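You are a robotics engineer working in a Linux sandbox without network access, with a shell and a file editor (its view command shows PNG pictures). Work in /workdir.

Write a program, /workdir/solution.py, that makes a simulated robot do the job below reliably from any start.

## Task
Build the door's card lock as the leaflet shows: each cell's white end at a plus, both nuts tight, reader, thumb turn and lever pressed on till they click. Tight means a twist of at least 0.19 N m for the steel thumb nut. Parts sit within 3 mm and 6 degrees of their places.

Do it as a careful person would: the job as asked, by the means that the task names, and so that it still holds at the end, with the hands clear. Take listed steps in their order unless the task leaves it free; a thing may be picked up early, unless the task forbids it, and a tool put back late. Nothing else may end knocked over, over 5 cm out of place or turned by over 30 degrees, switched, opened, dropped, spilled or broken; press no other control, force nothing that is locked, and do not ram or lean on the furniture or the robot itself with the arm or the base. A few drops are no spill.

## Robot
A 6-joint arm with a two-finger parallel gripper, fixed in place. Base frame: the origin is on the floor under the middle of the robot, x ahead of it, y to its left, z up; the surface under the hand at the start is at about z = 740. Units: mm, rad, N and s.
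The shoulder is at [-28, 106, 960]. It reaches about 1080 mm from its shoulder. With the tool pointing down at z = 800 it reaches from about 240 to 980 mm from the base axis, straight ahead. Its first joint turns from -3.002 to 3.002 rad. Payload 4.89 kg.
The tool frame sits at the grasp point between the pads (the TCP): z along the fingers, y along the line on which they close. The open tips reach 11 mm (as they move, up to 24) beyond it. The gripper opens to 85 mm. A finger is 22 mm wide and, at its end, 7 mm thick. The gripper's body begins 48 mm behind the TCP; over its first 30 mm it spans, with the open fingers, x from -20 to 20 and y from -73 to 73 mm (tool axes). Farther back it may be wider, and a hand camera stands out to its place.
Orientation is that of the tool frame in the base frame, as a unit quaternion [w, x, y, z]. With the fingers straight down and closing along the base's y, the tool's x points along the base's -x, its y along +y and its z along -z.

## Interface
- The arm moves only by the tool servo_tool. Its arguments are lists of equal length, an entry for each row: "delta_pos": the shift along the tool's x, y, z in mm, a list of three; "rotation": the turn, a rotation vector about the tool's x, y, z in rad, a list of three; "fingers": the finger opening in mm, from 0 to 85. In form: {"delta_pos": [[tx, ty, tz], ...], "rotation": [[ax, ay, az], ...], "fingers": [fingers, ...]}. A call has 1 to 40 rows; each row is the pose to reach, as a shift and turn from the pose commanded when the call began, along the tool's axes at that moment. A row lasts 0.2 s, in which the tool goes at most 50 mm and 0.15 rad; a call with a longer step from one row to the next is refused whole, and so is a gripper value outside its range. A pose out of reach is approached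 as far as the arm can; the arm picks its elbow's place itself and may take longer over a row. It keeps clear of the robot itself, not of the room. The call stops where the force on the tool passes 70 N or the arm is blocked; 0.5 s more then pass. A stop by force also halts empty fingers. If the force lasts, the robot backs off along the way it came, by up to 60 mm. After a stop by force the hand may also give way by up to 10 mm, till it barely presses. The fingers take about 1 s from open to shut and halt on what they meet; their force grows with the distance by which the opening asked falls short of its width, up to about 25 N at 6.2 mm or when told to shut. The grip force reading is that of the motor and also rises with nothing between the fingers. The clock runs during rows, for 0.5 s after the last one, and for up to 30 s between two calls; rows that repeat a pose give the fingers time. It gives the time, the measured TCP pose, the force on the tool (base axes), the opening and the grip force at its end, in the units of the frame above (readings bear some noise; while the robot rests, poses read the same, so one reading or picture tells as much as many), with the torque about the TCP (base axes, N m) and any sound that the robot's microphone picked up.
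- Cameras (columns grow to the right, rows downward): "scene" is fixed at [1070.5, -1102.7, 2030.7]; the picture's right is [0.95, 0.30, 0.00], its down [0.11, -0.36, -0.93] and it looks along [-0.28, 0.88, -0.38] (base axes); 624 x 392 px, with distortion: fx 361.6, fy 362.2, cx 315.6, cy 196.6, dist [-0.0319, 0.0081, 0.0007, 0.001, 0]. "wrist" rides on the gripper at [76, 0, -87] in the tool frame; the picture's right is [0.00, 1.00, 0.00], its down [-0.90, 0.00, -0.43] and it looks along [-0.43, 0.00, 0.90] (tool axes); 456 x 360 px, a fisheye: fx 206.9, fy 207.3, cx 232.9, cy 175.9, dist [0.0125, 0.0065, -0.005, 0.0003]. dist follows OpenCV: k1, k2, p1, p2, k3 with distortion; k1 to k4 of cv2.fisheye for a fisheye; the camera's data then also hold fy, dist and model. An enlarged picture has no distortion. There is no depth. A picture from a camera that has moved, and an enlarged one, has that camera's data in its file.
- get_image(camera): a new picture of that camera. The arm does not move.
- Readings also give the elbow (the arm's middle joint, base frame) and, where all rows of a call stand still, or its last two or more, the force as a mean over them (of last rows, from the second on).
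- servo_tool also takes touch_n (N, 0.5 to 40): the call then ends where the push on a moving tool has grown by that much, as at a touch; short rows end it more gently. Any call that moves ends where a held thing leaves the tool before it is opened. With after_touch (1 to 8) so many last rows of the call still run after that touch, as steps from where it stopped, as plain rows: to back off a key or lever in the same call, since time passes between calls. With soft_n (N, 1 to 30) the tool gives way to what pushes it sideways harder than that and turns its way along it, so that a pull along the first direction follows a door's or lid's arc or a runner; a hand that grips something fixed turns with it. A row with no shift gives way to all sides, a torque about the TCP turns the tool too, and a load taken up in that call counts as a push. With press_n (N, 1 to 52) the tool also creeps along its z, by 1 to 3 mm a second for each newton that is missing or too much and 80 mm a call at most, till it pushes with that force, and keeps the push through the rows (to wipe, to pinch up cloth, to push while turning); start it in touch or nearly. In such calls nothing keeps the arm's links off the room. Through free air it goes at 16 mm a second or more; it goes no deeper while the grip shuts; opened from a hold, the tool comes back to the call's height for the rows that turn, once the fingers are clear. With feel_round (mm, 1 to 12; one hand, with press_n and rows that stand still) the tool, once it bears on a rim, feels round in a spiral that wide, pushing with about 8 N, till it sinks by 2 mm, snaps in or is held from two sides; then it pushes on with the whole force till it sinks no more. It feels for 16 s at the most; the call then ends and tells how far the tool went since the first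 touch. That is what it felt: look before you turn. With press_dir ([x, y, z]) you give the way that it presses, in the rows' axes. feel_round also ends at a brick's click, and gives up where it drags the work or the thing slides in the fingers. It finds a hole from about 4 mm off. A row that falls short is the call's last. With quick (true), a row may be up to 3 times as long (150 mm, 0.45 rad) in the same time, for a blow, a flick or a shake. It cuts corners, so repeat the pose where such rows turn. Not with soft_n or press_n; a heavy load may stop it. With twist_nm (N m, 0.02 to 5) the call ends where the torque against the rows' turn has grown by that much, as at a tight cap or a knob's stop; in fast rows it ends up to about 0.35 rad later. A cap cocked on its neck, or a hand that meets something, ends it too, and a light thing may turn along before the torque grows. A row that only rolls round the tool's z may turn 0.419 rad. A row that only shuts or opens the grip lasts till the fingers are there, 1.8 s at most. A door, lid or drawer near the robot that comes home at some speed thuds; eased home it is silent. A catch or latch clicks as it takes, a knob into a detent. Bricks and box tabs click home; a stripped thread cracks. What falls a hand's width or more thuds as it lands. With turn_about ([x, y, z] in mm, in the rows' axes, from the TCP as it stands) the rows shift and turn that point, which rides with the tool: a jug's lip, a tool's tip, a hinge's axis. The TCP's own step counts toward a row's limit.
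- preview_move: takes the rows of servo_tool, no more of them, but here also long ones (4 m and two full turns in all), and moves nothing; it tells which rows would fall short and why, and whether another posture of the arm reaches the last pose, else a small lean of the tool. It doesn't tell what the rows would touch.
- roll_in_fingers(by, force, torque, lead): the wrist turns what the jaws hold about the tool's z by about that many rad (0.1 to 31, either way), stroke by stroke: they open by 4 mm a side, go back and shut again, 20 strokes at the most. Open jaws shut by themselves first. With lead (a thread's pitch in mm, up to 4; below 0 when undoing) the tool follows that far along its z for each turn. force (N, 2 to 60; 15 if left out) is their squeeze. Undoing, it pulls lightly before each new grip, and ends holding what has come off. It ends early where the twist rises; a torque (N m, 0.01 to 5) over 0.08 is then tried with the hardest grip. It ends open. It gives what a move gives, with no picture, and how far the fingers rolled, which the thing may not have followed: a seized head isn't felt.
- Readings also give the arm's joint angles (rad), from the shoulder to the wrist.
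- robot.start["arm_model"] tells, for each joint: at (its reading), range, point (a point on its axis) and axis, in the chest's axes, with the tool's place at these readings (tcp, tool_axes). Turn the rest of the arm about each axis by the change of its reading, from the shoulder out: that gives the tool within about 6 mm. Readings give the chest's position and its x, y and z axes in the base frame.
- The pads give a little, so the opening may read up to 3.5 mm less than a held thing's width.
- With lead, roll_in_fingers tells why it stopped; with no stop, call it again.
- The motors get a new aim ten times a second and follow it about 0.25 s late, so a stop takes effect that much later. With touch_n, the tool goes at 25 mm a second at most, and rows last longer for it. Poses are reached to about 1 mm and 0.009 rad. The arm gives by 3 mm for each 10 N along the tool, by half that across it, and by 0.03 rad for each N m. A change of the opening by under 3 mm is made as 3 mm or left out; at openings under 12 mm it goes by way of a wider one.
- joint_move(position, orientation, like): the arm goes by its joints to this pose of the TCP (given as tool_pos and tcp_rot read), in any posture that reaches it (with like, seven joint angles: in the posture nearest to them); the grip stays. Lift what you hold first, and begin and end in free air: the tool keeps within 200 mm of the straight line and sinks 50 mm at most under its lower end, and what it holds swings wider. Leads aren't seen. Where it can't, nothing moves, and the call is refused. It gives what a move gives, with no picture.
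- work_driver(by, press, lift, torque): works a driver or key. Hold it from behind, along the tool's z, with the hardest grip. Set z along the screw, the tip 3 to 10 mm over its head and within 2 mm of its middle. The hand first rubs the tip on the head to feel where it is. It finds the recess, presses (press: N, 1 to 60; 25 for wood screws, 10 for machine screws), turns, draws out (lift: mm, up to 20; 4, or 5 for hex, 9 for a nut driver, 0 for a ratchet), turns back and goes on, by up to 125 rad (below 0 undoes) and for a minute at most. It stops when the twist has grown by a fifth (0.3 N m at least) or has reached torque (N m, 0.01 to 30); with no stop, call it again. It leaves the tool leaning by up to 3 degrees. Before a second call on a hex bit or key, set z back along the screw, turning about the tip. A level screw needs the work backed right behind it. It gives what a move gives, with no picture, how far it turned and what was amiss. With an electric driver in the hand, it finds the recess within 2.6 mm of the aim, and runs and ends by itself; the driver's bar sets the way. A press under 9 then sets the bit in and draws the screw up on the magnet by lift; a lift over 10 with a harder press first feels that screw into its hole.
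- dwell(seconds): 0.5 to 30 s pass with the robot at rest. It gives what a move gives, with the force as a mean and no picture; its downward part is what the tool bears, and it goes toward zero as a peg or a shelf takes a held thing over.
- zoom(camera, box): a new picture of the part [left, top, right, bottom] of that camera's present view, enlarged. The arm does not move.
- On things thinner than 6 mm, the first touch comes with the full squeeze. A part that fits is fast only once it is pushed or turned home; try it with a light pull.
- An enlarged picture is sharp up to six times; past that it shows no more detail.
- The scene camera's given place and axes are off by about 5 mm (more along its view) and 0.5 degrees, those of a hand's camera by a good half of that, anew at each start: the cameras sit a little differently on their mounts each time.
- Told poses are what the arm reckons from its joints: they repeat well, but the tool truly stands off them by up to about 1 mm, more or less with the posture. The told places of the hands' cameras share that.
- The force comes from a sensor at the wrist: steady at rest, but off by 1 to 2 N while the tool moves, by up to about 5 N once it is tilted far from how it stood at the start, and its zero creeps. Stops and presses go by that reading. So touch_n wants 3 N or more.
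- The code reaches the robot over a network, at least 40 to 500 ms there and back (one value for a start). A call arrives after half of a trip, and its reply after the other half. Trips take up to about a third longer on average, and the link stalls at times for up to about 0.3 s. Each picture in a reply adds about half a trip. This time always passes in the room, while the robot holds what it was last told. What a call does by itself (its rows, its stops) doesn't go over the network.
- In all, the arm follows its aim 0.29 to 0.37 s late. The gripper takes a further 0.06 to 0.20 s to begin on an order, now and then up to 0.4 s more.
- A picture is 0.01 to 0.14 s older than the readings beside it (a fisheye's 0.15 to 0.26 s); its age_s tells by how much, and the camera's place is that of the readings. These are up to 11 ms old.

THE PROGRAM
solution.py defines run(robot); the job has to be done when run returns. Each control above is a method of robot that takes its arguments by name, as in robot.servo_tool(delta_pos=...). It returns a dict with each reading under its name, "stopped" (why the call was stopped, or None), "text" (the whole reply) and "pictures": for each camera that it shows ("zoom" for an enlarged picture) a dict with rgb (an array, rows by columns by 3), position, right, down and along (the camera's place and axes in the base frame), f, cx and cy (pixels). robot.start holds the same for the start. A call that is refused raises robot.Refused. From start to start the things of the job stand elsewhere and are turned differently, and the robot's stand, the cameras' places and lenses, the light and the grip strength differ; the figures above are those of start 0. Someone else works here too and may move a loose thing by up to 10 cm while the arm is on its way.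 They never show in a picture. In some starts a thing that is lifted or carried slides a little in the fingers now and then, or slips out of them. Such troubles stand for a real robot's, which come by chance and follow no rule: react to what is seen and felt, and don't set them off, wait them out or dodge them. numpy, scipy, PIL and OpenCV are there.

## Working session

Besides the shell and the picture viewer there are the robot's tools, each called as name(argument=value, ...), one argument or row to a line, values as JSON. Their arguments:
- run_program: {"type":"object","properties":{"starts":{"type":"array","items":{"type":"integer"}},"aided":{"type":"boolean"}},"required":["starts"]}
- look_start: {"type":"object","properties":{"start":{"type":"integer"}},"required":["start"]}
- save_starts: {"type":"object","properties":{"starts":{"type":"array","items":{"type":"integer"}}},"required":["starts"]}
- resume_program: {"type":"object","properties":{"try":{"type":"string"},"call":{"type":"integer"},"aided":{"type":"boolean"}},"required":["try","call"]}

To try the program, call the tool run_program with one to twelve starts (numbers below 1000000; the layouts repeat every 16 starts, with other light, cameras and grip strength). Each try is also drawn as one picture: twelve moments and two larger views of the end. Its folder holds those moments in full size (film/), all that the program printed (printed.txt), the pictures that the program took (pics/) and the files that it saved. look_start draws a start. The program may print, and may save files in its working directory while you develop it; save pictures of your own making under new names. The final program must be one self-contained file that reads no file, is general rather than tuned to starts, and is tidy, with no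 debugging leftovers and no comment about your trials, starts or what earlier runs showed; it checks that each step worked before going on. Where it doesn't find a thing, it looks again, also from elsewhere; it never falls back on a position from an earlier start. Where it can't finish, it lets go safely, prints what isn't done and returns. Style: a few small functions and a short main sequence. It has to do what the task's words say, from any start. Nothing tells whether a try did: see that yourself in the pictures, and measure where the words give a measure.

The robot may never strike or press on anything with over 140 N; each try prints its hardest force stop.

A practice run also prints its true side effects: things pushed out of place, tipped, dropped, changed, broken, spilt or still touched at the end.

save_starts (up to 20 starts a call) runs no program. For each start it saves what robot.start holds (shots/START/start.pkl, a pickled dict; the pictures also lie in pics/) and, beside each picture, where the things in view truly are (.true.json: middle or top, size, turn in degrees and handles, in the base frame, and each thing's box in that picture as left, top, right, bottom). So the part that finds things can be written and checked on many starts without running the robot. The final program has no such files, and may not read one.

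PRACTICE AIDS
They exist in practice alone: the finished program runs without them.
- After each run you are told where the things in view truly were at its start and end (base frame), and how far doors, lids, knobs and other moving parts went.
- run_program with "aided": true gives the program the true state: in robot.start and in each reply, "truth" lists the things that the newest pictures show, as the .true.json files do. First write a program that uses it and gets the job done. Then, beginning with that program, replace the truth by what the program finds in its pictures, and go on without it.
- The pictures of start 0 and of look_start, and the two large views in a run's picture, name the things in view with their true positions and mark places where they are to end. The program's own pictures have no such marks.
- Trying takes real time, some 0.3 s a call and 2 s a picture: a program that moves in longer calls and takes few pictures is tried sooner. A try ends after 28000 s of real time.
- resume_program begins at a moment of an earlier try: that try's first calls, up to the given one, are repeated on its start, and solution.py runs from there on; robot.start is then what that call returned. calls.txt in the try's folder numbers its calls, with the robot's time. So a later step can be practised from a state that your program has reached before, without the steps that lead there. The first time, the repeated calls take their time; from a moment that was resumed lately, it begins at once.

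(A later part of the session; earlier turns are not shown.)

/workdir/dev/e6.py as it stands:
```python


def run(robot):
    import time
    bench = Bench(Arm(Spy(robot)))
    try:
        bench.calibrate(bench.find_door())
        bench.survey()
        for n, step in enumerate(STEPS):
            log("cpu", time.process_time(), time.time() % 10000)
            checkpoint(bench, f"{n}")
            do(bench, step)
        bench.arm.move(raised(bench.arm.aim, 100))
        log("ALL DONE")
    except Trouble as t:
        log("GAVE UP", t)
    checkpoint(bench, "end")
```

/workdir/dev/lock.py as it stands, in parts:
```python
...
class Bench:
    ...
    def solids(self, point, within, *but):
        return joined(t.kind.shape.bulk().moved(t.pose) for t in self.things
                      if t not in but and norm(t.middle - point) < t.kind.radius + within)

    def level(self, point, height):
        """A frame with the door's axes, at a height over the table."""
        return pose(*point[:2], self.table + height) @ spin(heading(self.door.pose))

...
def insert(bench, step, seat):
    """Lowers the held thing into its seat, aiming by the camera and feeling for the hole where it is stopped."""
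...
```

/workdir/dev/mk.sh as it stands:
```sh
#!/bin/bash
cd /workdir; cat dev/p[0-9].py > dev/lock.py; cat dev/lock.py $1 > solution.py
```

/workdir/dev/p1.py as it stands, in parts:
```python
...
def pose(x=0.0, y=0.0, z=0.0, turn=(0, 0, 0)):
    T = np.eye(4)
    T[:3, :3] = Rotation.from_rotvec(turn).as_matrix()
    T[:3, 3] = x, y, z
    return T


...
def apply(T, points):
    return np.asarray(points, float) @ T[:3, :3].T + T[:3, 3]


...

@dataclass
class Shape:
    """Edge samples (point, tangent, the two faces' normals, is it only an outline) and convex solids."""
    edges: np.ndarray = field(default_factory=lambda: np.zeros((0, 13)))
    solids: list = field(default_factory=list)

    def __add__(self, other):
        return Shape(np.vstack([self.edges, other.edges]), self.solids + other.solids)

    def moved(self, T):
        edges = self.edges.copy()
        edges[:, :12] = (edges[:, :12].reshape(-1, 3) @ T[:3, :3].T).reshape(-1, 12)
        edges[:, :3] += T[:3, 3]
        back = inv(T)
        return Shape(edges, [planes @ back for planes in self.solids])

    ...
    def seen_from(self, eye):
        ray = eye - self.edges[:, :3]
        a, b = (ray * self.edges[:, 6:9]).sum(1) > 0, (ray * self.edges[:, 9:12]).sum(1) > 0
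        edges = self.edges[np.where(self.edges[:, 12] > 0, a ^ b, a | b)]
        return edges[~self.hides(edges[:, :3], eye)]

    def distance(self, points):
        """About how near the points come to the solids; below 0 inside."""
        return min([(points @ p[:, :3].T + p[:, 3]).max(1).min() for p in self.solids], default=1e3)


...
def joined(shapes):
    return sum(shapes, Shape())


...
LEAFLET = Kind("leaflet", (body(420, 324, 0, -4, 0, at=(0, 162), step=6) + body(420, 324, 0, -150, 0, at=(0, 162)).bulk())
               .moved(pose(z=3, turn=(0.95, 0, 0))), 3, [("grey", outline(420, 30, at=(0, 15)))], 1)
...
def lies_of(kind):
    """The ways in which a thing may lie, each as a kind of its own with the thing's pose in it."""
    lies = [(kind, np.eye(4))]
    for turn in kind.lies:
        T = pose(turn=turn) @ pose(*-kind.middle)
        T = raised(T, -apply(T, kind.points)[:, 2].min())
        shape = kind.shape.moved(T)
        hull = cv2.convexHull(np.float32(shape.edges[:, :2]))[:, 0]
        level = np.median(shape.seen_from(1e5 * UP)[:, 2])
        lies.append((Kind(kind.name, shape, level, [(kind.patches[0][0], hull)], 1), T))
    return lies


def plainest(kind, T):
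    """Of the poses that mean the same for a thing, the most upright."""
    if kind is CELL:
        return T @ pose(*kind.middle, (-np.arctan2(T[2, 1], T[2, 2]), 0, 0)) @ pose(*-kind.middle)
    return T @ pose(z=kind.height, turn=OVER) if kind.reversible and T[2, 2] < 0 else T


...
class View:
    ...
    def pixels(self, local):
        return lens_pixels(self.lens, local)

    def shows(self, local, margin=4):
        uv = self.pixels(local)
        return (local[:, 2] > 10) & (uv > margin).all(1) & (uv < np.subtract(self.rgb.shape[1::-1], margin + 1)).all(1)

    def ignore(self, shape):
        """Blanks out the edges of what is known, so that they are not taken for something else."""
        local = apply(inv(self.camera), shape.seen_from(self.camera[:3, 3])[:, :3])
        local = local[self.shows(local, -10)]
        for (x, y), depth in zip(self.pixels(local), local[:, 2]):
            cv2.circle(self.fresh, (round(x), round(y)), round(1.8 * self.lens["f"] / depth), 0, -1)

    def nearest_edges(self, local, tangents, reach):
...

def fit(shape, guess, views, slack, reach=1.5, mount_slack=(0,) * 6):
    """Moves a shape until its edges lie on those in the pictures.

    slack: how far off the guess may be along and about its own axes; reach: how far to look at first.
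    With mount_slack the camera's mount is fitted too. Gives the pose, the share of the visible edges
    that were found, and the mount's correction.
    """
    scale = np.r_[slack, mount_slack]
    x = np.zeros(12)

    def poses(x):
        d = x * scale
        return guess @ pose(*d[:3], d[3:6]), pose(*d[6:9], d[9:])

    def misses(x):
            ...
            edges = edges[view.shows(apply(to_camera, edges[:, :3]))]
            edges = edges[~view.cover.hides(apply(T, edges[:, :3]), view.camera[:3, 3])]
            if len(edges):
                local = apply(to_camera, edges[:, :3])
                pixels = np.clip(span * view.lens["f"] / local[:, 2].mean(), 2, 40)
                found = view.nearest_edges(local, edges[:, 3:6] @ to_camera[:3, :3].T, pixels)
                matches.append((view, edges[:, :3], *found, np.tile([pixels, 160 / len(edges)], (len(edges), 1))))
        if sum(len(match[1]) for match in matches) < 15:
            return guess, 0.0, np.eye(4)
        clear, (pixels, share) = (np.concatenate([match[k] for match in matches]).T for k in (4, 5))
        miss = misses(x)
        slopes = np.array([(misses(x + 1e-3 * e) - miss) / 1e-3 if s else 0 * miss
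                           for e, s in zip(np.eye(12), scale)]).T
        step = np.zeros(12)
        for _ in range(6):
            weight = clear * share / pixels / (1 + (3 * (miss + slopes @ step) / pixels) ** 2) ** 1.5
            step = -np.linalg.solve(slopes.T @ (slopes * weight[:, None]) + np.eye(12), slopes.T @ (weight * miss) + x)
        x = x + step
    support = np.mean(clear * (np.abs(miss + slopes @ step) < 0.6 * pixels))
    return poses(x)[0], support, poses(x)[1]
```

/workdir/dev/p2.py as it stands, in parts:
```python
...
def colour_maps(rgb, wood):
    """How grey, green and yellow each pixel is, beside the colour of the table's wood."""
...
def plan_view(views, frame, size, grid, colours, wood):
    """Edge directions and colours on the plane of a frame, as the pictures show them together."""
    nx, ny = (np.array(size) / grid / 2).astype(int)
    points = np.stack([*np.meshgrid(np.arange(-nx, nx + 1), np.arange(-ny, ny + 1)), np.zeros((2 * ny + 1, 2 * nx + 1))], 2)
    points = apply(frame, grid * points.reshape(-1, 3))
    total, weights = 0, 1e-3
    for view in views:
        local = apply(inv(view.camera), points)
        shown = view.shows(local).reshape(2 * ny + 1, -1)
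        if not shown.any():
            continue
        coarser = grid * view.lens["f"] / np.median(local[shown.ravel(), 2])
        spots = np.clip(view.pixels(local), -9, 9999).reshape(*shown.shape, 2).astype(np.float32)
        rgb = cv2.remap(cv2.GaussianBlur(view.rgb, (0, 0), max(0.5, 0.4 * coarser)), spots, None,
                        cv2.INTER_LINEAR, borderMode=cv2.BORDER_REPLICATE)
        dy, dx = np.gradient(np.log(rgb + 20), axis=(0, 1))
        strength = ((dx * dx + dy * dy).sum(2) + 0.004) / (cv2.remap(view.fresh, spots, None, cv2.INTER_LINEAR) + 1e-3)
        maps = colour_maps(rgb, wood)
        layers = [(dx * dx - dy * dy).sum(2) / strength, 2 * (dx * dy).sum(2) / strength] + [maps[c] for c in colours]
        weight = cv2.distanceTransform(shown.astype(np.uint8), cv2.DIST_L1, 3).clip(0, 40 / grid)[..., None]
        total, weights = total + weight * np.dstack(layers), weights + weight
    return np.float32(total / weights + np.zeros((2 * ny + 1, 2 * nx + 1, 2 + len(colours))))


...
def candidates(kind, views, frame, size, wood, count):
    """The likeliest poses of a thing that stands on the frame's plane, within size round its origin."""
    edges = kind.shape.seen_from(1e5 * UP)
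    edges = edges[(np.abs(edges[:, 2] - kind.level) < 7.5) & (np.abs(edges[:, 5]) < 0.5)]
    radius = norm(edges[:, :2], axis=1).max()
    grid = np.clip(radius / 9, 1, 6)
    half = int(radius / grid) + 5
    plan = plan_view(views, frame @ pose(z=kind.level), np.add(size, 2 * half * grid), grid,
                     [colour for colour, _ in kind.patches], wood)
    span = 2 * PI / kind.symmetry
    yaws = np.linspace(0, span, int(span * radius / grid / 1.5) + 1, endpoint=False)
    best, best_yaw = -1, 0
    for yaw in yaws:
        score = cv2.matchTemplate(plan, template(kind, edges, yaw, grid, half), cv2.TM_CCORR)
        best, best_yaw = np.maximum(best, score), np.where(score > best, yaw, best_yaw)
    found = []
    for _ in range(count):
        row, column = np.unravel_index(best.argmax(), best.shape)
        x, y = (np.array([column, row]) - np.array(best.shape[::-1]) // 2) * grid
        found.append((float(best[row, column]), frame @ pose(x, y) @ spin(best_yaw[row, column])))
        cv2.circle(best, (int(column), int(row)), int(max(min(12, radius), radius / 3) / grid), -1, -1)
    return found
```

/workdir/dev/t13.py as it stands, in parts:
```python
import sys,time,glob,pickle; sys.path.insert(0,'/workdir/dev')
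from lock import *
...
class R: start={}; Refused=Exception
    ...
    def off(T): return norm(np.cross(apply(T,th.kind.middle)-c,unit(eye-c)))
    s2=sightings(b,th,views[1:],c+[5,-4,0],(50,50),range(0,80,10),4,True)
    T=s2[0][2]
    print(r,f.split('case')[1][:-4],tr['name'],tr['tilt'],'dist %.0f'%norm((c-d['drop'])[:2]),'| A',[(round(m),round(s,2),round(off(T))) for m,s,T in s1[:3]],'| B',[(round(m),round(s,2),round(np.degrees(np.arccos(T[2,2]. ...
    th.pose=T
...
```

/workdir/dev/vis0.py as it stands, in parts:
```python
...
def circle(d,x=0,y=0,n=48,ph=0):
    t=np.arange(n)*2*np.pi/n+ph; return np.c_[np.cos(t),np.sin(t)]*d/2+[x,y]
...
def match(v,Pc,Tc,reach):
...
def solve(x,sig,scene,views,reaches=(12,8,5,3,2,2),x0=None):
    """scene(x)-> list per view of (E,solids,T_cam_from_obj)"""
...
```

View /workdir/pics/found3.png

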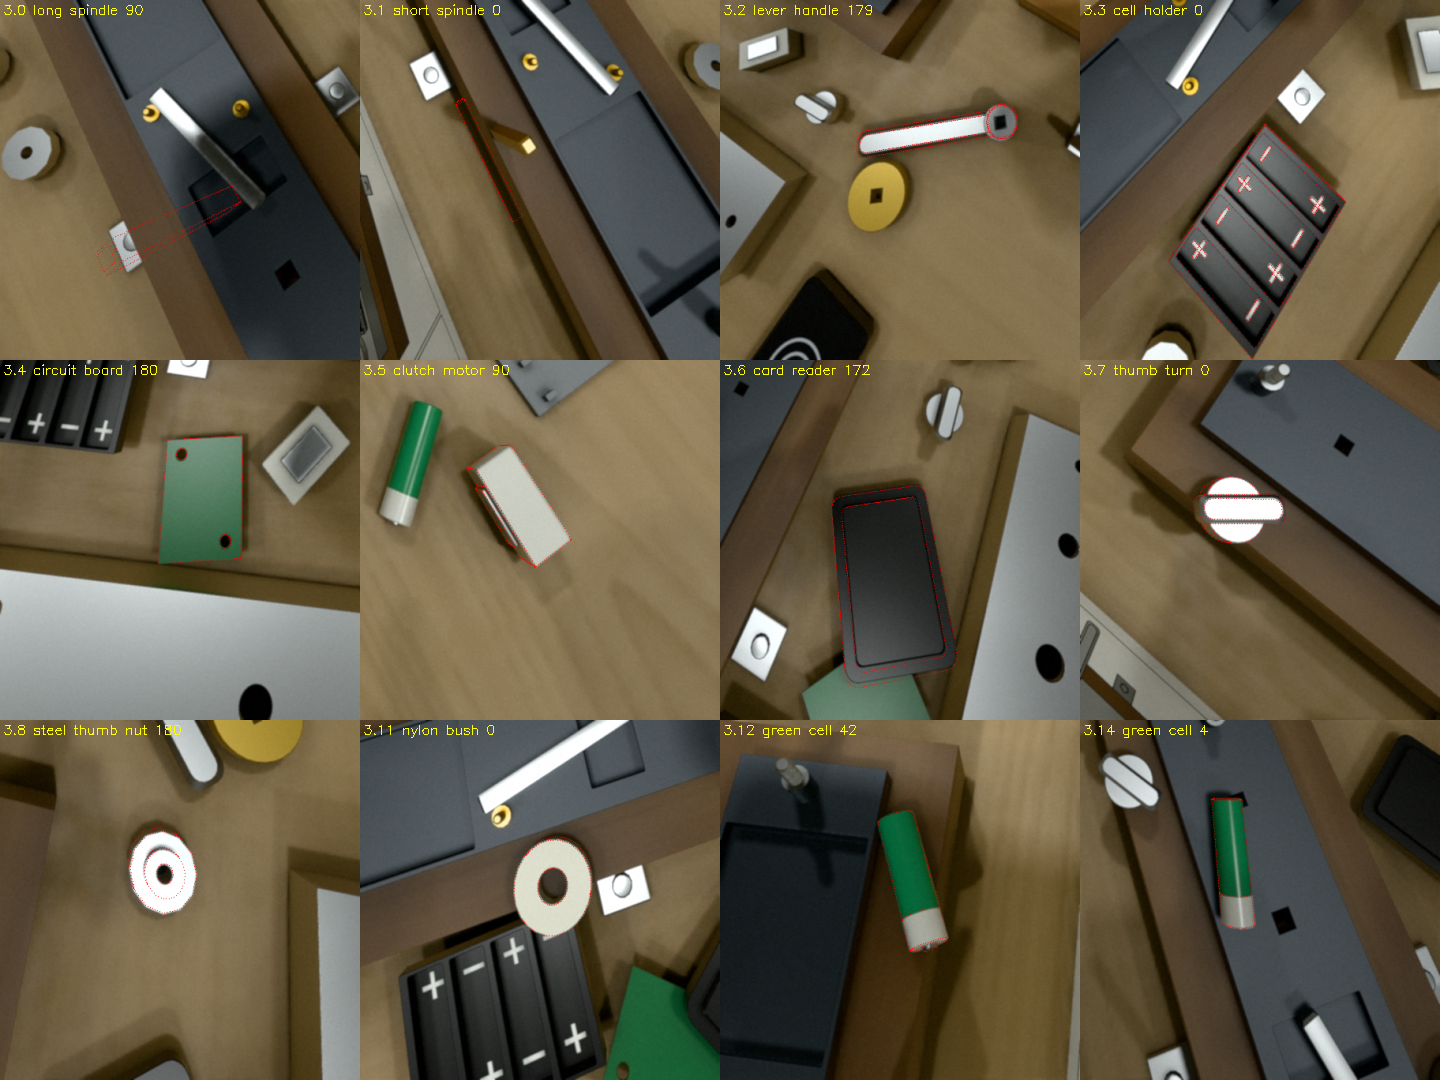

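```bash
cd /workdir && cat > dev/ed.py <<'E'
def sub(path, old, new, count=1):
    path='/workdir/dev/'+path
    s=open(path).read()
    assert old in s, (path, old[:60])
    open(path,'w').write(s.replace(old,new,count))
def between(path, a, b, new):
    path='/workdir/dev/'+path
    s=open(path).read()
    i=s.index(a); j=s.index(b,i) if b else len(s)
    open(path,'w').write(s[:i]+new+s[j:])
E
python - <<'E'
import sys; sys.path.insert(0,'/workdir/dev')
from ed import *
sub('p2.py','''    grid = np.clip(radius / 9, 1, 6)
''','''    grid = np.clip(min(radius / 9, np.ptp(edges[:, :2], axis=0).min() / 4), 1, 6)
''')
sub('p1.py','''hull)], 1), T))''','''hull)], 1 + kind.reversible), T))''')
E
cat > dev/x1.py <<'E'
def colour_share(view, kind, T, wood):
    """How much of a thing at this pose has the right colour in a picture."""
    points = kind.shape.seen_from(apply(inv(T), view.camera[:3, 3]))[:, :3]
    local = apply(inv(view.camera) @ T, 0.8 * points + 0.2 * np.roll(points, len(points) // 3, 0))
    x, y = view.pixels(local[view.shows(local)]).astype(int).T
    maps = colour_maps(view.rgb[None, y, x], wood)
    return maps[kind.patches[0][0]].sum() / max(len(x), 1)


def rate(self, thing, guess, views):
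    kind, centred = thing.kind, guess @ pose(*thing.kind.middle)
    shape, around = kind.shape.moved(pose(*-kind.middle)), self.solids(centred[:3, 3], kind.radius + 60, thing)
    T, support, _ = fit(shape + around.moved(inv(centred)), centred, views, (5, 5, 5, 0.2, 0.2, 0.2), np.clip(kind.radius / 4, 5, 12))
    edges = len(shape.seen_from((inv(T) @ views[0].camera)[:3, 3]))
    T = plainest(kind, T @ pose(*-kind.middle))
    col = max(colour_share(view, kind, T, self.wood) for view in views)
    points = apply(T, kind.points)
    sunk = max(self.table - points[:, 2].min(), -around.distance(points))
    support *= min(1, 3 * col) * np.clip((DEEP - sunk) / 4, 0, 1)
    return (support - 0.33) * edges, support, T, col, sunk


def sightings(self, thing, views, point, size, heights, count, tilts=False):
    global DEEP
    DEEP = 8 if tilts else 25
    kind = thing.kind
    known = joined(t.kind.shape.moved(t.pose) for t in self.things if t is not thing)
    for view in views:
        view.ignore(known)
    found = []
    for lie, pose_in_lie in lies_of(kind):
        hits = [hit for height in heights for hit in candidates(lie, views, self.level(point, height), size, self.wood, count)]
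        hits = [h for h in hits if not any(t.kind is LEAFLET and t.kind.shape.distance(apply(inv(t.pose), [h[1][:3, 3]])) < 0 for t in self.things)]
        found += [rate(self, thing, T @ pose_in_lie, views) for _, T in sorted(hits, key=lambda h: -h[0])[:count + 1]]
    found.sort(key=lambda f: -f[0])
    for k in range(3 * tilts):
        best = found[0]
        if best[1] > 0.8: break
        middle = apply(best[2], kind.middle)
        found += [rate(self, thing, pose(*middle, tilt) @ pose(*-middle) @ best[2], views) for tilt in [(.3, 0, 0), (-.3, 0, 0), (0, .3, 0), (0, -.3, 0)]]
        found.sort(key=lambda f: -f[0])
        if found[0][1] < best[1] + 0.03: break
    return found
E
python - <<'E'
s=open('/workdir/dev/t13.py').read()
s=s.replace("range(0,80,10),4,True","range(0,80,10),2,True")
s=s.replace("[(round(m),round(s,2),round(off(T))) for m,s,T in s1[:3]]","' '.join('%d/%.2f/c%.2f/%dmm'%(m,s,cl,off(T)) for m,s,T,cl,sk in s1[:3])")
s=s.replace("[(round(m),round(s,2),round(np.degrees(np.arccos(T[2,2].clip(-1,1))))) for m,s,T in s2[:3]]","' '.join('%d/%.2f/c%.2f/s%.0f/%ddeg'%(m,s,cl,sk,np.degrees(np.arccos(T[2,2].clip(-1,1)))) for m,s,T,cl,sk in s2[:2])")
open('/workdir/dev/t13.py','w').write(s)
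E
bash dev/mk.sh dev/e6.py; export OMP_NUM_THREADS=1 OPENBLAS_NUM_THREADS=1; (python dev/t13.py 3 > /tmp/a3.txt 2>&1 & python dev/t13.py 7 6 > /tmp/a7.txt 2>&1; wait); cat /tmp/a3.txt /tmp/a7.txt
```

```text
3 0 long spindle 90 dist 32 | A 100/0.67/c0.58/65mm 60/0.54/c0.72/63mm 47/0.50/c1.00/115mm | B 115/0.75/c1.00/s1/88deg 112/0.74/c1.00/s1/89deg [ 0.73 -1.37 -0.06] 4.0 6.0
3 1 short spindle 0 dist 1 | A 80/0.71/c0.36/77mm 69/0.66/c0.37/77mm 67/0.65/c0.38/75mm | B 117/0.84/c0.99/s3/87deg 83/0.69/c0.94/s4/87deg [  1.29   7.49 -69.66] 4.4 5.5
3 2 lever handle 179 dist 103 | A 185/0.65/c0.85/225mm 176/0.60/c0.52/11mm 176/0.63/c0.88/211mm | B 173/0.70/c0.82/s0/178deg 86/0.47/c0.77/s3/91deg [ 0.48 -1.   -0.47] 8.2 19.1
3 3 cell holder 0 dist 49 | A 439/0.81/c0.99/0mm 235/0.99/c0.92/0mm 200/0.81/c0.85/3mm | B 537/0.83/c1.00/s-3/1deg 535/0.83/c1.00/s-3/1deg [-0.19 -0.69 -0.76] 8.2 14.0
3 4 circuit board 180 dist 124 | A 173/0.83/c0.84/1mm 114/0.66/c0.88/4mm 112/0.66/c0.90/1mm | B 218/0.96/c0.92/s0/179deg 218/0.96/c0.92/s0/179deg [ 0.29 -0.26 -0.58] 2.8 5.2
3 5 clutch motor 90 dist 200 | A 65/0.59/c1.00/328mm 35/0.52/c0.68/141mm 34/0.43/c1.00/332mm | B 118/0.70/c0.75/s0/90deg 118/0.70/c0.75/s0/90deg [ 0.08 -0.35 -0.47] 6.9 10.8
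3 6 card reader 172 dist 60 | A 282/0.77/c0.98/2mm 255/0.69/c0.73/4mm 142/0.46/c0.57/197mm | B 182/0.72/c1.00/s1/170deg 179/0.71/c1.00/s1/171deg [ 0.19 -0.18 -0.68] 6.8 16.2
3 7 thumb turn 0 dist 1 | A 150/0.78/c0.82/3mm 123/0.72/c0.98/1mm 96/0.68/c0.99/2mm | B 116/0.69/c0.91/s-1/0deg 115/0.69/c0.91/s-1/0deg [0.83 0.33 0.25] 8.2 11.4
3 8 steel thumb nut 180 dist 48 | A 101/0.75/c1.00/0mm 86/0.88/c0.94/0mm 66/0.62/c0.98/1mm | B 68/0.60/c0.91/s0/179deg 67/0.60/c0.91/s0/179deg [ 0.12 -0.42 -0.5 ] 5.5 7.5
3 11 nylon bush 0 dist 4 | A 92/0.81/c0.77/0mm 64/0.67/c0.77/2mm 29/0.46/c0.32/171mm | B 67/0.64/c0.86/s0/2deg 66/0.64/c0.86/s0/2deg [ 0.58 -0.46  0.24] 4.1 4.5
3 12 green cell 42 dist 6 | A 96/0.81/c0.63/0mm 64/0.62/c0.68/11mm 62/0.60/c0.49/4mm | B 71/0.63/c0.68/s-0/0deg 71/0.63/c0.68/s-0/0deg [ 1.18 -0.29  0.15] 2.1 4.0
3 14 green cell 4 dist 1 | A 123/0.88/c0.66/0mm 70/0.64/c0.73/12mm -66/0.00/c0.60/18mm | B 80/0.69/c0.70/s1/0deg 77/0.68/c0.70/s2/1deg [-0.26 -0.01 -1.38] 2.1 4.1
7 0 long spindle 0 dist 0 | A 86/0.62/c0.84/1mm 75/0.59/c0.72/129mm 73/0.58/c0.72/2mm | B 19/0.40/c0.19/s1/0deg 16/0.39/c0.19/s1/0deg [ 0.04 -0.27 -0.4 ] 4.1 5.6
7 1 short spindle 0 dist 1 | A 86/0.70/c0.78/1mm 71/0.67/c0.55/124mm 61/0.61/c0.52/128mm | B 60/0.59/c0.76/s5/0deg -15/0.24/c0.76/s5/2deg [ 0.9  -0.38 -0.37] 4.4 6.2
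7 3 cell holder 180 dist 96 | A 279/1.00/c0.62/0mm 156/0.70/c0.57/1mm 93/0.44/c0.72/131mm | B 153/0.76/c0.88/s-0/179deg 149/0.75/c0.88/s-1/179deg [ 0.1  -0.21  0.59] 8.1 15.4
7 4 circuit board 173 dist 38 | A 183/0.86/c0.91/0mm 67/0.56/c0.88/2mm 25/0.42/c0.86/8mm | B 157/0.87/c0.98/s0/172deg 150/0.85/c0.98/s0/172deg [ 0.58 -0.25 -0.06] 3.1 5.8
7 5 clutch motor 0 dist 4 | A 206/0.93/c1.00/1mm 190/0.89/c0.95/0mm 128/0.85/c0.95/10mm | B 107/0.68/c1.00/s0/3deg 100/0.82/c0.96/s2/179deg [ 0.94 -0.25  0.2 ] 6.8 10.9
7 6 card reader 20 dist 18 | A 385/0.68/c0.50/139mm 344/0.64/c0.46/138mm 322/0.60/c0.93/1mm | B 612/0.84/c1.00/s-1/20deg 594/0.83/c1.00/s-1/20deg [ 0.66 -0.56 -0.11] 6.2 13.5
7 8 steel thumb nut 0 dist 1 | A 115/0.98/c0.99/1mm 85/0.68/c1.00/1mm 74/0.72/c1.00/2mm | B 79/0.79/c0.93/s-0/1deg 76/0.78/c0.94/s-0/0deg [ 0.63 -0.18  0.23] 5.4 7.5
7 9 steel thumb nut 0 dist 60 | A 34/0.47/c0.42/129mm 30/0.51/c0.31/131mm 25/0.44/c0.89/80mm | B 0/0.33/c0.97/s5/169deg -5/0.31/c0.99/s5/168deg [ 1.47 -3.92 -1.31] 5.4 7.9
7 10 spring cassette 180 dist 31 | A 292/1.00/c1.00/0mm 169/0.69/c0.77/1mm 97/0.75/c0.49/119mm | B 220/0.81/c1.00/s0/0deg 218/0.81/c0.99/s0/0deg [ 0.22 -0.23 -0.17] 4.2 3.9
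7 11 nylon bush 0 dist 0 | A 110/0.91/c0.82/0mm 89/0.73/c0.93/101mm 58/0.59/c0.61/72mm | B 103/0.80/c0.87/s-0/1deg 101/0.80/c0.86/s-0/0deg [ 0.33 -0.23  0.45] 4.0 3.4
7 12 green cell 9 dist 1 | A 115/0.90/c0.61/0mm 81/0.69/c0.70/12mm -66/0.00/c0.62/18mm | B 110/0.83/c0.68/s1/0deg 105/0.80/c0.68/s1/0deg [-0.1  -0.22 -0.46] 2.1 3.6
7 13 green cell 59 dist 59 | A 136/0.92/c0.49/0mm 94/0.75/c0.66/12mm 30/0.46/c0.32/2mm | B 101/0.77/c0.68/s1/1deg 101/0.76/c0.68/s1/1deg [ 0.6  -0.48 -0.35] 2.3 4.4
7 14 green cell 47 dist 65 | A 142/0.94/c0.52/35mm 128/0.89/c0.66/0mm 119/0.84/c0.51/12mm | B 103/0.77/c0.61/s0/0deg 102/0.77/c0.61/s0/0deg [-19.56 -29.2   -0.13] 2.3 4.2
6 0 long spindle 0 dist 0 | A 69/0.66/c0.26/4mm 57/0.54/c0.59/126mm 51/0.52/c0.55/139mm | B 0/0.33/c0.15/s-0/0deg -40/0.19/c0.20/s-4/4deg [0.01 0.43 0.57] 3.6 5.6
6 1 short spindle 90 dist 110 | A 130/0.90/c0.65/0mm 57/0.70/c0.97/133mm 33/0.47/c0.83/227mm | B 82/0.69/c1.00/s1/89deg 52/0.57/c1.00/s0/88deg [ 0.5  -0.45 -0.87] 4.4 6.0
6 3 cell holder 148 dist 61 | A 213/0.64/c0.51/181mm 129/0.69/c0.83/162mm 120/0.62/c0.87/170mm | B 55/0.46/c0.42/s5/160deg 55/0.46/c0.43/s5/160deg [ 1.37  1.83 -4.69] 7.5 15.0
6 4 circuit board 180 dist 140 | A 203/1.00/c0.98/0mm 120/0.73/c0.83/3mm 95/0.65/c0.77/3mm | B 213/0.95/c0.94/s0/179deg 213/0.95/c0.94/s0/179deg [-0.24  0.28 -0.76] 2.6 4.7
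6 5 clutch motor 0 dist 6 | A 170/0.88/c0.98/0mm 112/0.87/c0.93/13mm 78/0.95/c0.94/0mm | B 152/0.87/c0.89/s-0/0deg 146/0.84/c0.88/s1/2deg [-0.09  0.22 -0.23] 6.4 9.3
6 8 steel thumb nut 180 dist 20 | A 82/0.91/c0.82/0mm 68/0.63/c0.88/0mm 45/0.55/c0.81/3mm | B 107/0.76/c0.86/s-1/179deg 107/0.76/c0.86/s-1/179deg [0.45 0.34 0.28] 5.4 7.9
6 9 steel thumb nut 180 dist 25 | A 104/0.78/c0.91/0mm 95/1.00/c0.73/0mm 83/0.73/c0.72/57mm | B 113/0.78/c0.92/s0/179deg 112/0.78/c0.92/s0/179deg [ 0.45  0.3  -0.37] 5.3 7.3
6 11 nylon bush 180 dist 40 | A 128/1.00/c0.56/1mm 86/0.72/c0.41/176mm 73/0.66/c0.30/160mm | B 131/0.93/c0.67/s0/0deg 131/0.93/c0.67/s0/0deg [ 0.62  0.71 -0.36] 4.1 3.4
6 12 green cell 64 dist 3 | A 156/1.00/c0.73/3mm 110/0.87/c0.61/0mm 75/0.71/c0.65/13mm | B 91/0.78/c0.64/s0/0deg 88/0.77/c0.64/s0/0deg [ 0.65  0.24 -0.53] 2.2 4.2
6 14 green cell 180 dist 79 | A 126/0.89/c0.65/0mm 74/0.67/c0.52/2mm 70/0.64/c0.56/181mm | B 103/0.79/c0.66/s1/0deg 100/0.78/c0.66/s1/0deg [ 0.39  0.05 -0.85] 2.2 4.2
```

```bash
cd /workdir && python - <<'E'
import sys; sys.path.insert(0,'/workdir/dev')
from ed import *
sub('p1.py','''    support = np.mean(clear * (np.abs(miss + slopes @ step) < 0.6 * pixels))
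    return poses(x)[0], support, poses(x)[1]''','''    found = clear * (np.abs(miss + slopes @ step) < 0.6 * pixels)
    across = np.vstack([match[3] for match in matches])
    worst = np.linalg.eigvals(np.linalg.solve(across.T @ across + np.eye(2), across.T * found @ across)).real.min()
    return Fit(poses(x)[0], found.mean(), worst, poses(x)[1])''')
sub('p1.py','''            return guess, 0.0, np.eye(4)''','''            return Fit(guess, 0.0, 0.0, np.eye(4))''')
sub('p1.py','''def fit(shape''','''@dataclass
class Fit:
    pose: np.ndarray
    support: float     # the share of the visible edges that were found
    worst: float       # that share in the direction in which it is least
    mount: np.ndarray  # the correction to the camera's mount


def fit(shape''')
sub('p1.py','''    With mount_slack the camera's mount is fitted too. Gives the pose, the share of the visible edges
    that were found, and the mount's correction.
''','''    With mount_slack the camera's mount is fitted too.
''')
sub('p1.py','''    def ignore(self, shape):
        """Blanks out the edges of what is known, so that they are not taken for something else."""
        local = apply(inv(self.camera), shape.seen_from(self.camera[:3, 3])[:, :3])
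        local = local[self.shows(local, -10)]
        for (x, y), depth in zip(self.pixels(local), local[:, 2]):
            cv2.circle(self.fresh, (round(x), round(y)), round(1.8 * self.lens["f"] / depth), 0, -1)
''','''    def ignore(self, things):
        """Blanks out the leaflet and the edges of things that are known, so that they are not taken for others."""
        for thing in things:
            to_camera = inv(self.camera) @ thing.pose
            local = apply(to_camera, thing.kind.shape.seen_from(inv(to_camera)[:3, 3])[:, :3])
            local = local[local[:, 2] > 30]
            spots = np.int32(self.pixels(local).round())
            for spot, depth in zip(spots.tolist(), local[:, 2]):
                cv2.circle(self.fresh, spot, round(1.8 * self.lens["f"] / depth), 0, -1)
            if thing.kind is LEAFLET and len(spots):
                cv2.fillConvexPoly(self.fresh, cv2.convexHull(spots), 0)
''')
sub('p2.py','''        strength = ((dx * dx + dy * dy).sum(2) + 0.004) / (cv2.remap(view.fresh, spots, None, cv2.INTER_LINEAR) + 1e-3)
''','''        strength = ((dx * dx + dy * dy).sum(2) + 0.004) / (cv2.remap(view.fresh, spots, None, cv2.INTER_LINEAR) + 1e-3)
''')
E
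cat > dev/x1.py <<'E'
def rate(self, thing, guess, views):
    kind, centred = thing.kind, guess @ pose(*thing.kind.middle)
    shape, around = kind.shape.moved(pose(*-kind.middle)), self.solids(centred[:3, 3], kind.radius + 60, thing)
    f = fit(shape + around.moved(inv(centred)), centred, views, (5, 5, 5, 0.2, 0.2, 0.2), np.clip(kind.radius / 4, 5, 12))
    edges = len(shape.seen_from((inv(f.pose) @ views[0].camera)[:3, 3]))
    T = plainest(kind, f.pose @ pose(*-kind.middle))
    points = apply(T, kind.points)
    sunk = max(self.table - points[:, 2].min(), -around.distance(points))
    support = (f.support + f.worst) / 2 * np.clip((DEEP - sunk) / 4, 0, 1)
    return (support - 0.33) * edges, support, T, f.worst, sunk


def sightings(self, thing, views, point, size, heights, count, tilts=False):
    global DEEP
    DEEP = 9 if tilts else 25
    kind = thing.kind
    for view in views:
        view.ignore(t for t in self.things if t is not thing)
    found = []
    for lie, pose_in_lie in lies_of(kind):
        hits = [hit for height in heights for hit in candidates(lie, views, self.level(point, height), size, self.wood, count)]
        found += [rate(self, thing, T @ pose_in_lie, views) for _, T in sorted(hits, key=lambda h: -h[0])[:count + 1]]
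    found.sort(key=lambda f: -f[0])
    for k in range(3 * tilts):
        best = found[0]
        if best[1] > 0.8: break
        middle = apply(best[2], kind.middle)
        found += [rate(self, thing, pose(*middle, tilt) @ pose(*-middle) @ best[2], views) for tilt in [(.3, 0, 0), (-.3, 0, 0), (0, .3, 0), (0, -.3, 0)]]
        found.sort(key=lambda f: -f[0])
        if found[0][1] < best[1] + 0.03: break
    return found
E
bash dev/mk.sh dev/e6.py; export OMP_NUM_THREADS=1 OPENBLAS_NUM_THREADS=1; (python dev/t13.py 3 > /tmp/a3.txt 2>&1 & python dev/t13.py 7 6 > /tmp/a7.txt 2>&1; wait); cat /tmp/a3.txt /tmp/a7.txt | cut -c1-210
```

```text
3 0 long spindle 90 dist 32 | A 89/0.63/c0.60/65mm 55/0.52/c0.50/63mm 51/0.63/c0.44/1mm | B 83/0.63/c0.52/s1/88deg 81/0.62/c0.50/s1/88deg [ 0.73 -1.37 -0.06] 3.4 6.1
3 1 short spindle 0 dist 1 | A 38/0.50/c0.14/98mm 27/0.45/c0.44/2mm 12/0.40/c0.31/16mm | B 74/0.65/c0.62/s0/0deg 70/0.63/c0.61/s-0/0deg [ 0.34 -0.75 -0.41] 4.2 5.4
3 2 lever handle 179 dist 103 | A 141/0.58/c0.56/3mm 87/0.44/c0.43/4mm 22/0.36/c0.13/11mm | B 166/0.68/c0.67/s0/178deg 33/0.39/c0.37/s-9/172deg [ 0.48 -1.   -0.47] 8.0 18.4
3 3 cell holder 0 dist 49 | A 433/0.80/c0.80/0mm 234/0.99/c0.99/0mm 185/0.53/c0.52/2mm | B 533/0.83/c0.82/s-3/1deg 531/0.82/c0.82/s-3/1deg [-0.19 -0.69 -0.76] 7.8 13.6
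3 4 circuit board 180 dist 124 | A 162/0.80/c0.77/1mm 106/0.64/c0.61/4mm 72/0.54/c0.42/1mm | B 215/0.95/c0.95/s0/179deg 215/0.95/c0.95/s0/179deg [ 0.29 -0.26 -0.58] 2.5 4.5
3 5 clutch motor 90 dist 200 | A 28/0.44/c0.30/328mm 19/0.39/c0.37/12mm 5/0.36/c0.29/265mm | B 113/0.69/c0.67/s0/90deg 113/0.68/c0.67/s0/90deg [ 0.08 -0.35 -0.47] 6.6 10.0
3 6 card reader 172 dist 60 | A 279/0.77/c0.77/2mm 228/0.65/c0.61/4mm 96/0.50/c0.47/19mm | B 175/0.71/c0.69/s1/170deg 173/0.70/c0.69/s1/171deg [ 0.19 -0.18 -0.68] 6.8 15.5
3 7 thumb turn 0 dist 1 | A 89/0.61/c0.50/1mm 88/0.63/c0.59/160mm 79/0.62/c0.56/2mm | B 110/0.67/c0.66/s-1/0deg 110/0.67/c0.66/s-1/0deg [0.83 0.33 0.25] 8.0 10.8
3 8 steel thumb nut 180 dist 48 | A 94/0.72/c0.69/0mm 83/0.86/c0.85/0mm 49/0.55/c0.47/1mm | B 66/0.60/c0.59/s0/179deg 66/0.60/c0.59/s0/179deg [ 0.12 -0.42 -0.5 ] 5.1 7.2
3 11 nylon bush 0 dist 4 | A 88/0.78/c0.76/0mm 36/0.53/c0.38/2mm 4/0.35/c0.34/9mm | B 53/0.58/c0.52/s0/2deg 51/0.57/c0.51/s0/2deg [ 0.57 -0.47  0.3 ] 3.9 3.7
3 12 green cell 42 dist 6 | A 92/0.79/c0.77/0mm 62/0.61/c0.60/11mm 57/0.58/c0.56/4mm | B 55/0.57/c0.49/s-0/0deg 54/0.56/c0.49/s-0/0deg [ 1.21 -0.3   0.11] 2.1 3.5
3 14 green cell 4 dist 1 | A 121/0.87/c0.86/0mm 65/0.62/c0.60/12mm -66/0.00/c0.00/18mm | B 75/0.67/c0.65/s1/0deg 73/0.66/c0.64/s2/1deg [-0.26 -0.01 -1.38] 1.8 3.5
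7 0 long spindle 0 dist 0 | A 81/0.61/c0.59/1mm 47/0.49/c0.40/2mm -11/0.29/c0.26/102mm | B 101/0.68/c0.66/s1/0deg 95/0.65/c0.63/s1/0deg [ 0.04 -0.27 -0.4 ] 3.8 5.0
7 1 short spindle 0 dist 1 | A 52/0.55/c0.41/1mm 42/0.59/c0.57/1mm 28/0.54/c0.53/47mm | B 98/0.75/c0.74/s5/0deg -8/0.28/c0.25/s5/2deg [ 0.9  -0.38 -0.37] 4.2 5.6
7 3 cell holder 180 dist 96 | A 277/0.99/c0.99/0mm 152/0.69/c0.68/1mm 137/0.80/c0.78/16mm | B 148/0.75/c0.73/s-0/179deg 145/0.74/c0.73/s-1/179deg [ 0.1  -0.21  0.59] 7.6 14.5
7 4 circuit board 173 dist 38 | A 179/0.85/c0.84/0mm 63/0.55/c0.54/2mm 14/0.36/c0.36/3mm | B 156/0.86/c0.86/s0/172deg 149/0.84/c0.84/s0/172deg [ 0.58 -0.25 -0.06] 2.8 5.1
7 5 clutch motor 0 dist 4 | A 172/0.83/c0.78/0mm 155/0.78/c0.63/1mm 122/0.86/c0.85/1mm | B 104/0.67/c0.65/s0/3deg 98/0.65/c0.64/s0/3deg [ 0.94 -0.25  0.2 ] 6.6 10.5
7 6 card reader 20 dist 18 | A 320/0.60/c0.60/1mm 229/0.52/c0.48/1mm 136/0.57/c0.56/22mm | B 606/0.84/c0.83/s-1/20deg 589/0.82/c0.82/s-1/20deg [ 0.66 -0.56 -0.11] 6.0 12.8
7 8 steel thumb nut 0 dist 1 | A 106/0.93/c0.88/1mm 75/0.63/c0.59/1mm 65/0.90/c0.87/0mm | B 75/0.77/c0.75/s-0/1deg 72/0.75/c0.73/s-0/0deg [ 0.63 -0.18  0.23] 5.0 6.9
7 9 steel thumb nut 0 dist 60 | A 33/0.46/c0.46/129mm 28/0.50/c0.45/131mm 21/0.42/c0.40/80mm | B 3/0.35/c0.25/s5/166deg -9/0.29/c0.18/s5/169deg [ 1.37 -3.9  -1.64] 5.1 7.0
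7 10 spring cassette 180 dist 31 | A 290/1.00/c0.99/0mm 250/1.00/c0.99/1mm 153/0.66/c0.62/1mm | B 218/0.81/c0.80/s0/0deg 215/0.80/c0.80/s0/0deg [ 0.22 -0.23 -0.17] 4.1 3.3
7 11 nylon bush 0 dist 0 | A 103/0.87/c0.83/0mm 79/0.69/c0.50/112mm 32/0.50/c0.37/2mm | B 101/0.79/c0.77/s-0/0deg 100/0.79/c0.77/s-0/0deg [ 0.36 -0.24  0.4 ] 3.8 3.4
7 12 green cell 9 dist 1 | A 110/0.87/c0.85/0mm 76/0.67/c0.65/12mm -18/0.25/c0.20/87mm | B 108/0.82/c0.81/s1/0deg 103/0.79/c0.78/s1/0deg [-0.1  -0.22 -0.46] 1.9 3.0
7 13 green cell 59 dist 59 | A 134/0.91/c0.90/0mm 91/0.73/c0.72/12mm 47/0.54/c0.44/71mm | B 94/0.73/c0.70/s1/1deg 94/0.73/c0.70/s1/1deg [ 0.59 -0.49 -0.38] 1.9 3.5
7 14 green cell 47 dist 65 | A 140/0.93/c0.92/35mm 123/0.87/c0.85/0mm 116/0.83/c0.81/12mm | B 91/0.72/c0.67/s0/0deg 91/0.72/c0.67/s0/0deg [-19.56 -29.2   -0.13] 2.0 3.5
6 0 long spindle 0 dist 0 | A 90/0.75/c0.68/4mm 65/0.55/c0.51/3mm -25/0.24/c0.23/150mm | B 114/0.72/c0.70/s-0/0deg -19/0.26/c0.12/s6/88deg [0.01 0.43 0.57] 3.5 5.0
6 1 short spindle 90 dist 110 | A 102/0.78/c0.65/0mm 39/0.58/c0.46/133mm 29/0.51/c0.50/189mm | B 87/0.71/c0.72/s5/87deg 78/0.67/c0.66/s1/89deg [ 1.03 -0.71 -3.45] 4.8 6.1
6 3 cell holder 148 dist 61 | A 150/0.55/c0.46/181mm 116/0.66/c0.62/162mm 98/0.57/c0.51/170mm | B 81/0.52/c0.46/s5/160deg 80/0.52/c0.46/s5/160deg [ 1.37  1.83 -4.69] 7.4 14.8
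6 4 circuit board 180 dist 140 | A 202/1.00/c0.99/0mm 108/0.69/c0.64/3mm 82/0.60/c0.58/4mm | B 210/0.94/c0.93/s0/179deg 209/0.94/c0.93/s0/179deg [-0.24  0.29 -0.74] 2.4 4.2
6 5 clutch motor 0 dist 6 | A 149/0.81/c0.74/0mm 94/0.73/c0.70/1mm 75/0.92/c0.90/0mm | B 149/0.85/c0.84/s-0/0deg 141/0.83/c0.81/s1/2deg [-0.09  0.22 -0.23] 5.8 8.6
6 8 steel thumb nut 180 dist 20 | A 78/0.88/c0.85/0mm 64/0.61/c0.60/0mm 43/0.54/c0.53/3mm | B 102/0.74/c0.72/s-1/179deg 101/0.74/c0.72/s-1/179deg [0.45 0.34 0.28] 5.1 7.4
6 9 steel thumb nut 180 dist 25 | A 98/0.76/c0.73/0mm 94/0.99/c0.98/0mm 55/0.67/c0.63/83mm | B 105/0.75/c0.72/s0/179deg 104/0.75/c0.72/s0/179deg [ 0.45  0.3  -0.37] 5.0 6.7
6 11 nylon bush 180 dist 40 | A 127/0.99/c0.99/1mm 49/0.55/c0.38/176mm 17/0.49/c0.46/179mm | B 130/0.93/c0.92/s0/0deg 130/0.93/c0.92/s0/0deg [ 0.62  0.71 -0.37] 3.8 2.8
6 12 green cell 64 dist 3 | A 148/0.97/c0.93/3mm 104/0.84/c0.81/0mm 72/0.69/c0.67/13mm | B 86/0.76/c0.74/s0/0deg 86/0.76/c0.75/s0/0deg [ 0.65  0.24 -0.53] 1.9 3.5
6 14 green cell 180 dist 79 | A 121/0.87/c0.85/0mm 67/0.64/c0.60/2mm 61/0.60/c0.57/181mm | B 101/0.78/c0.77/s1/0deg 99/0.77/c0.77/s1/0deg [ 0.39  0.05 -0.85] 2.0 3.5
```

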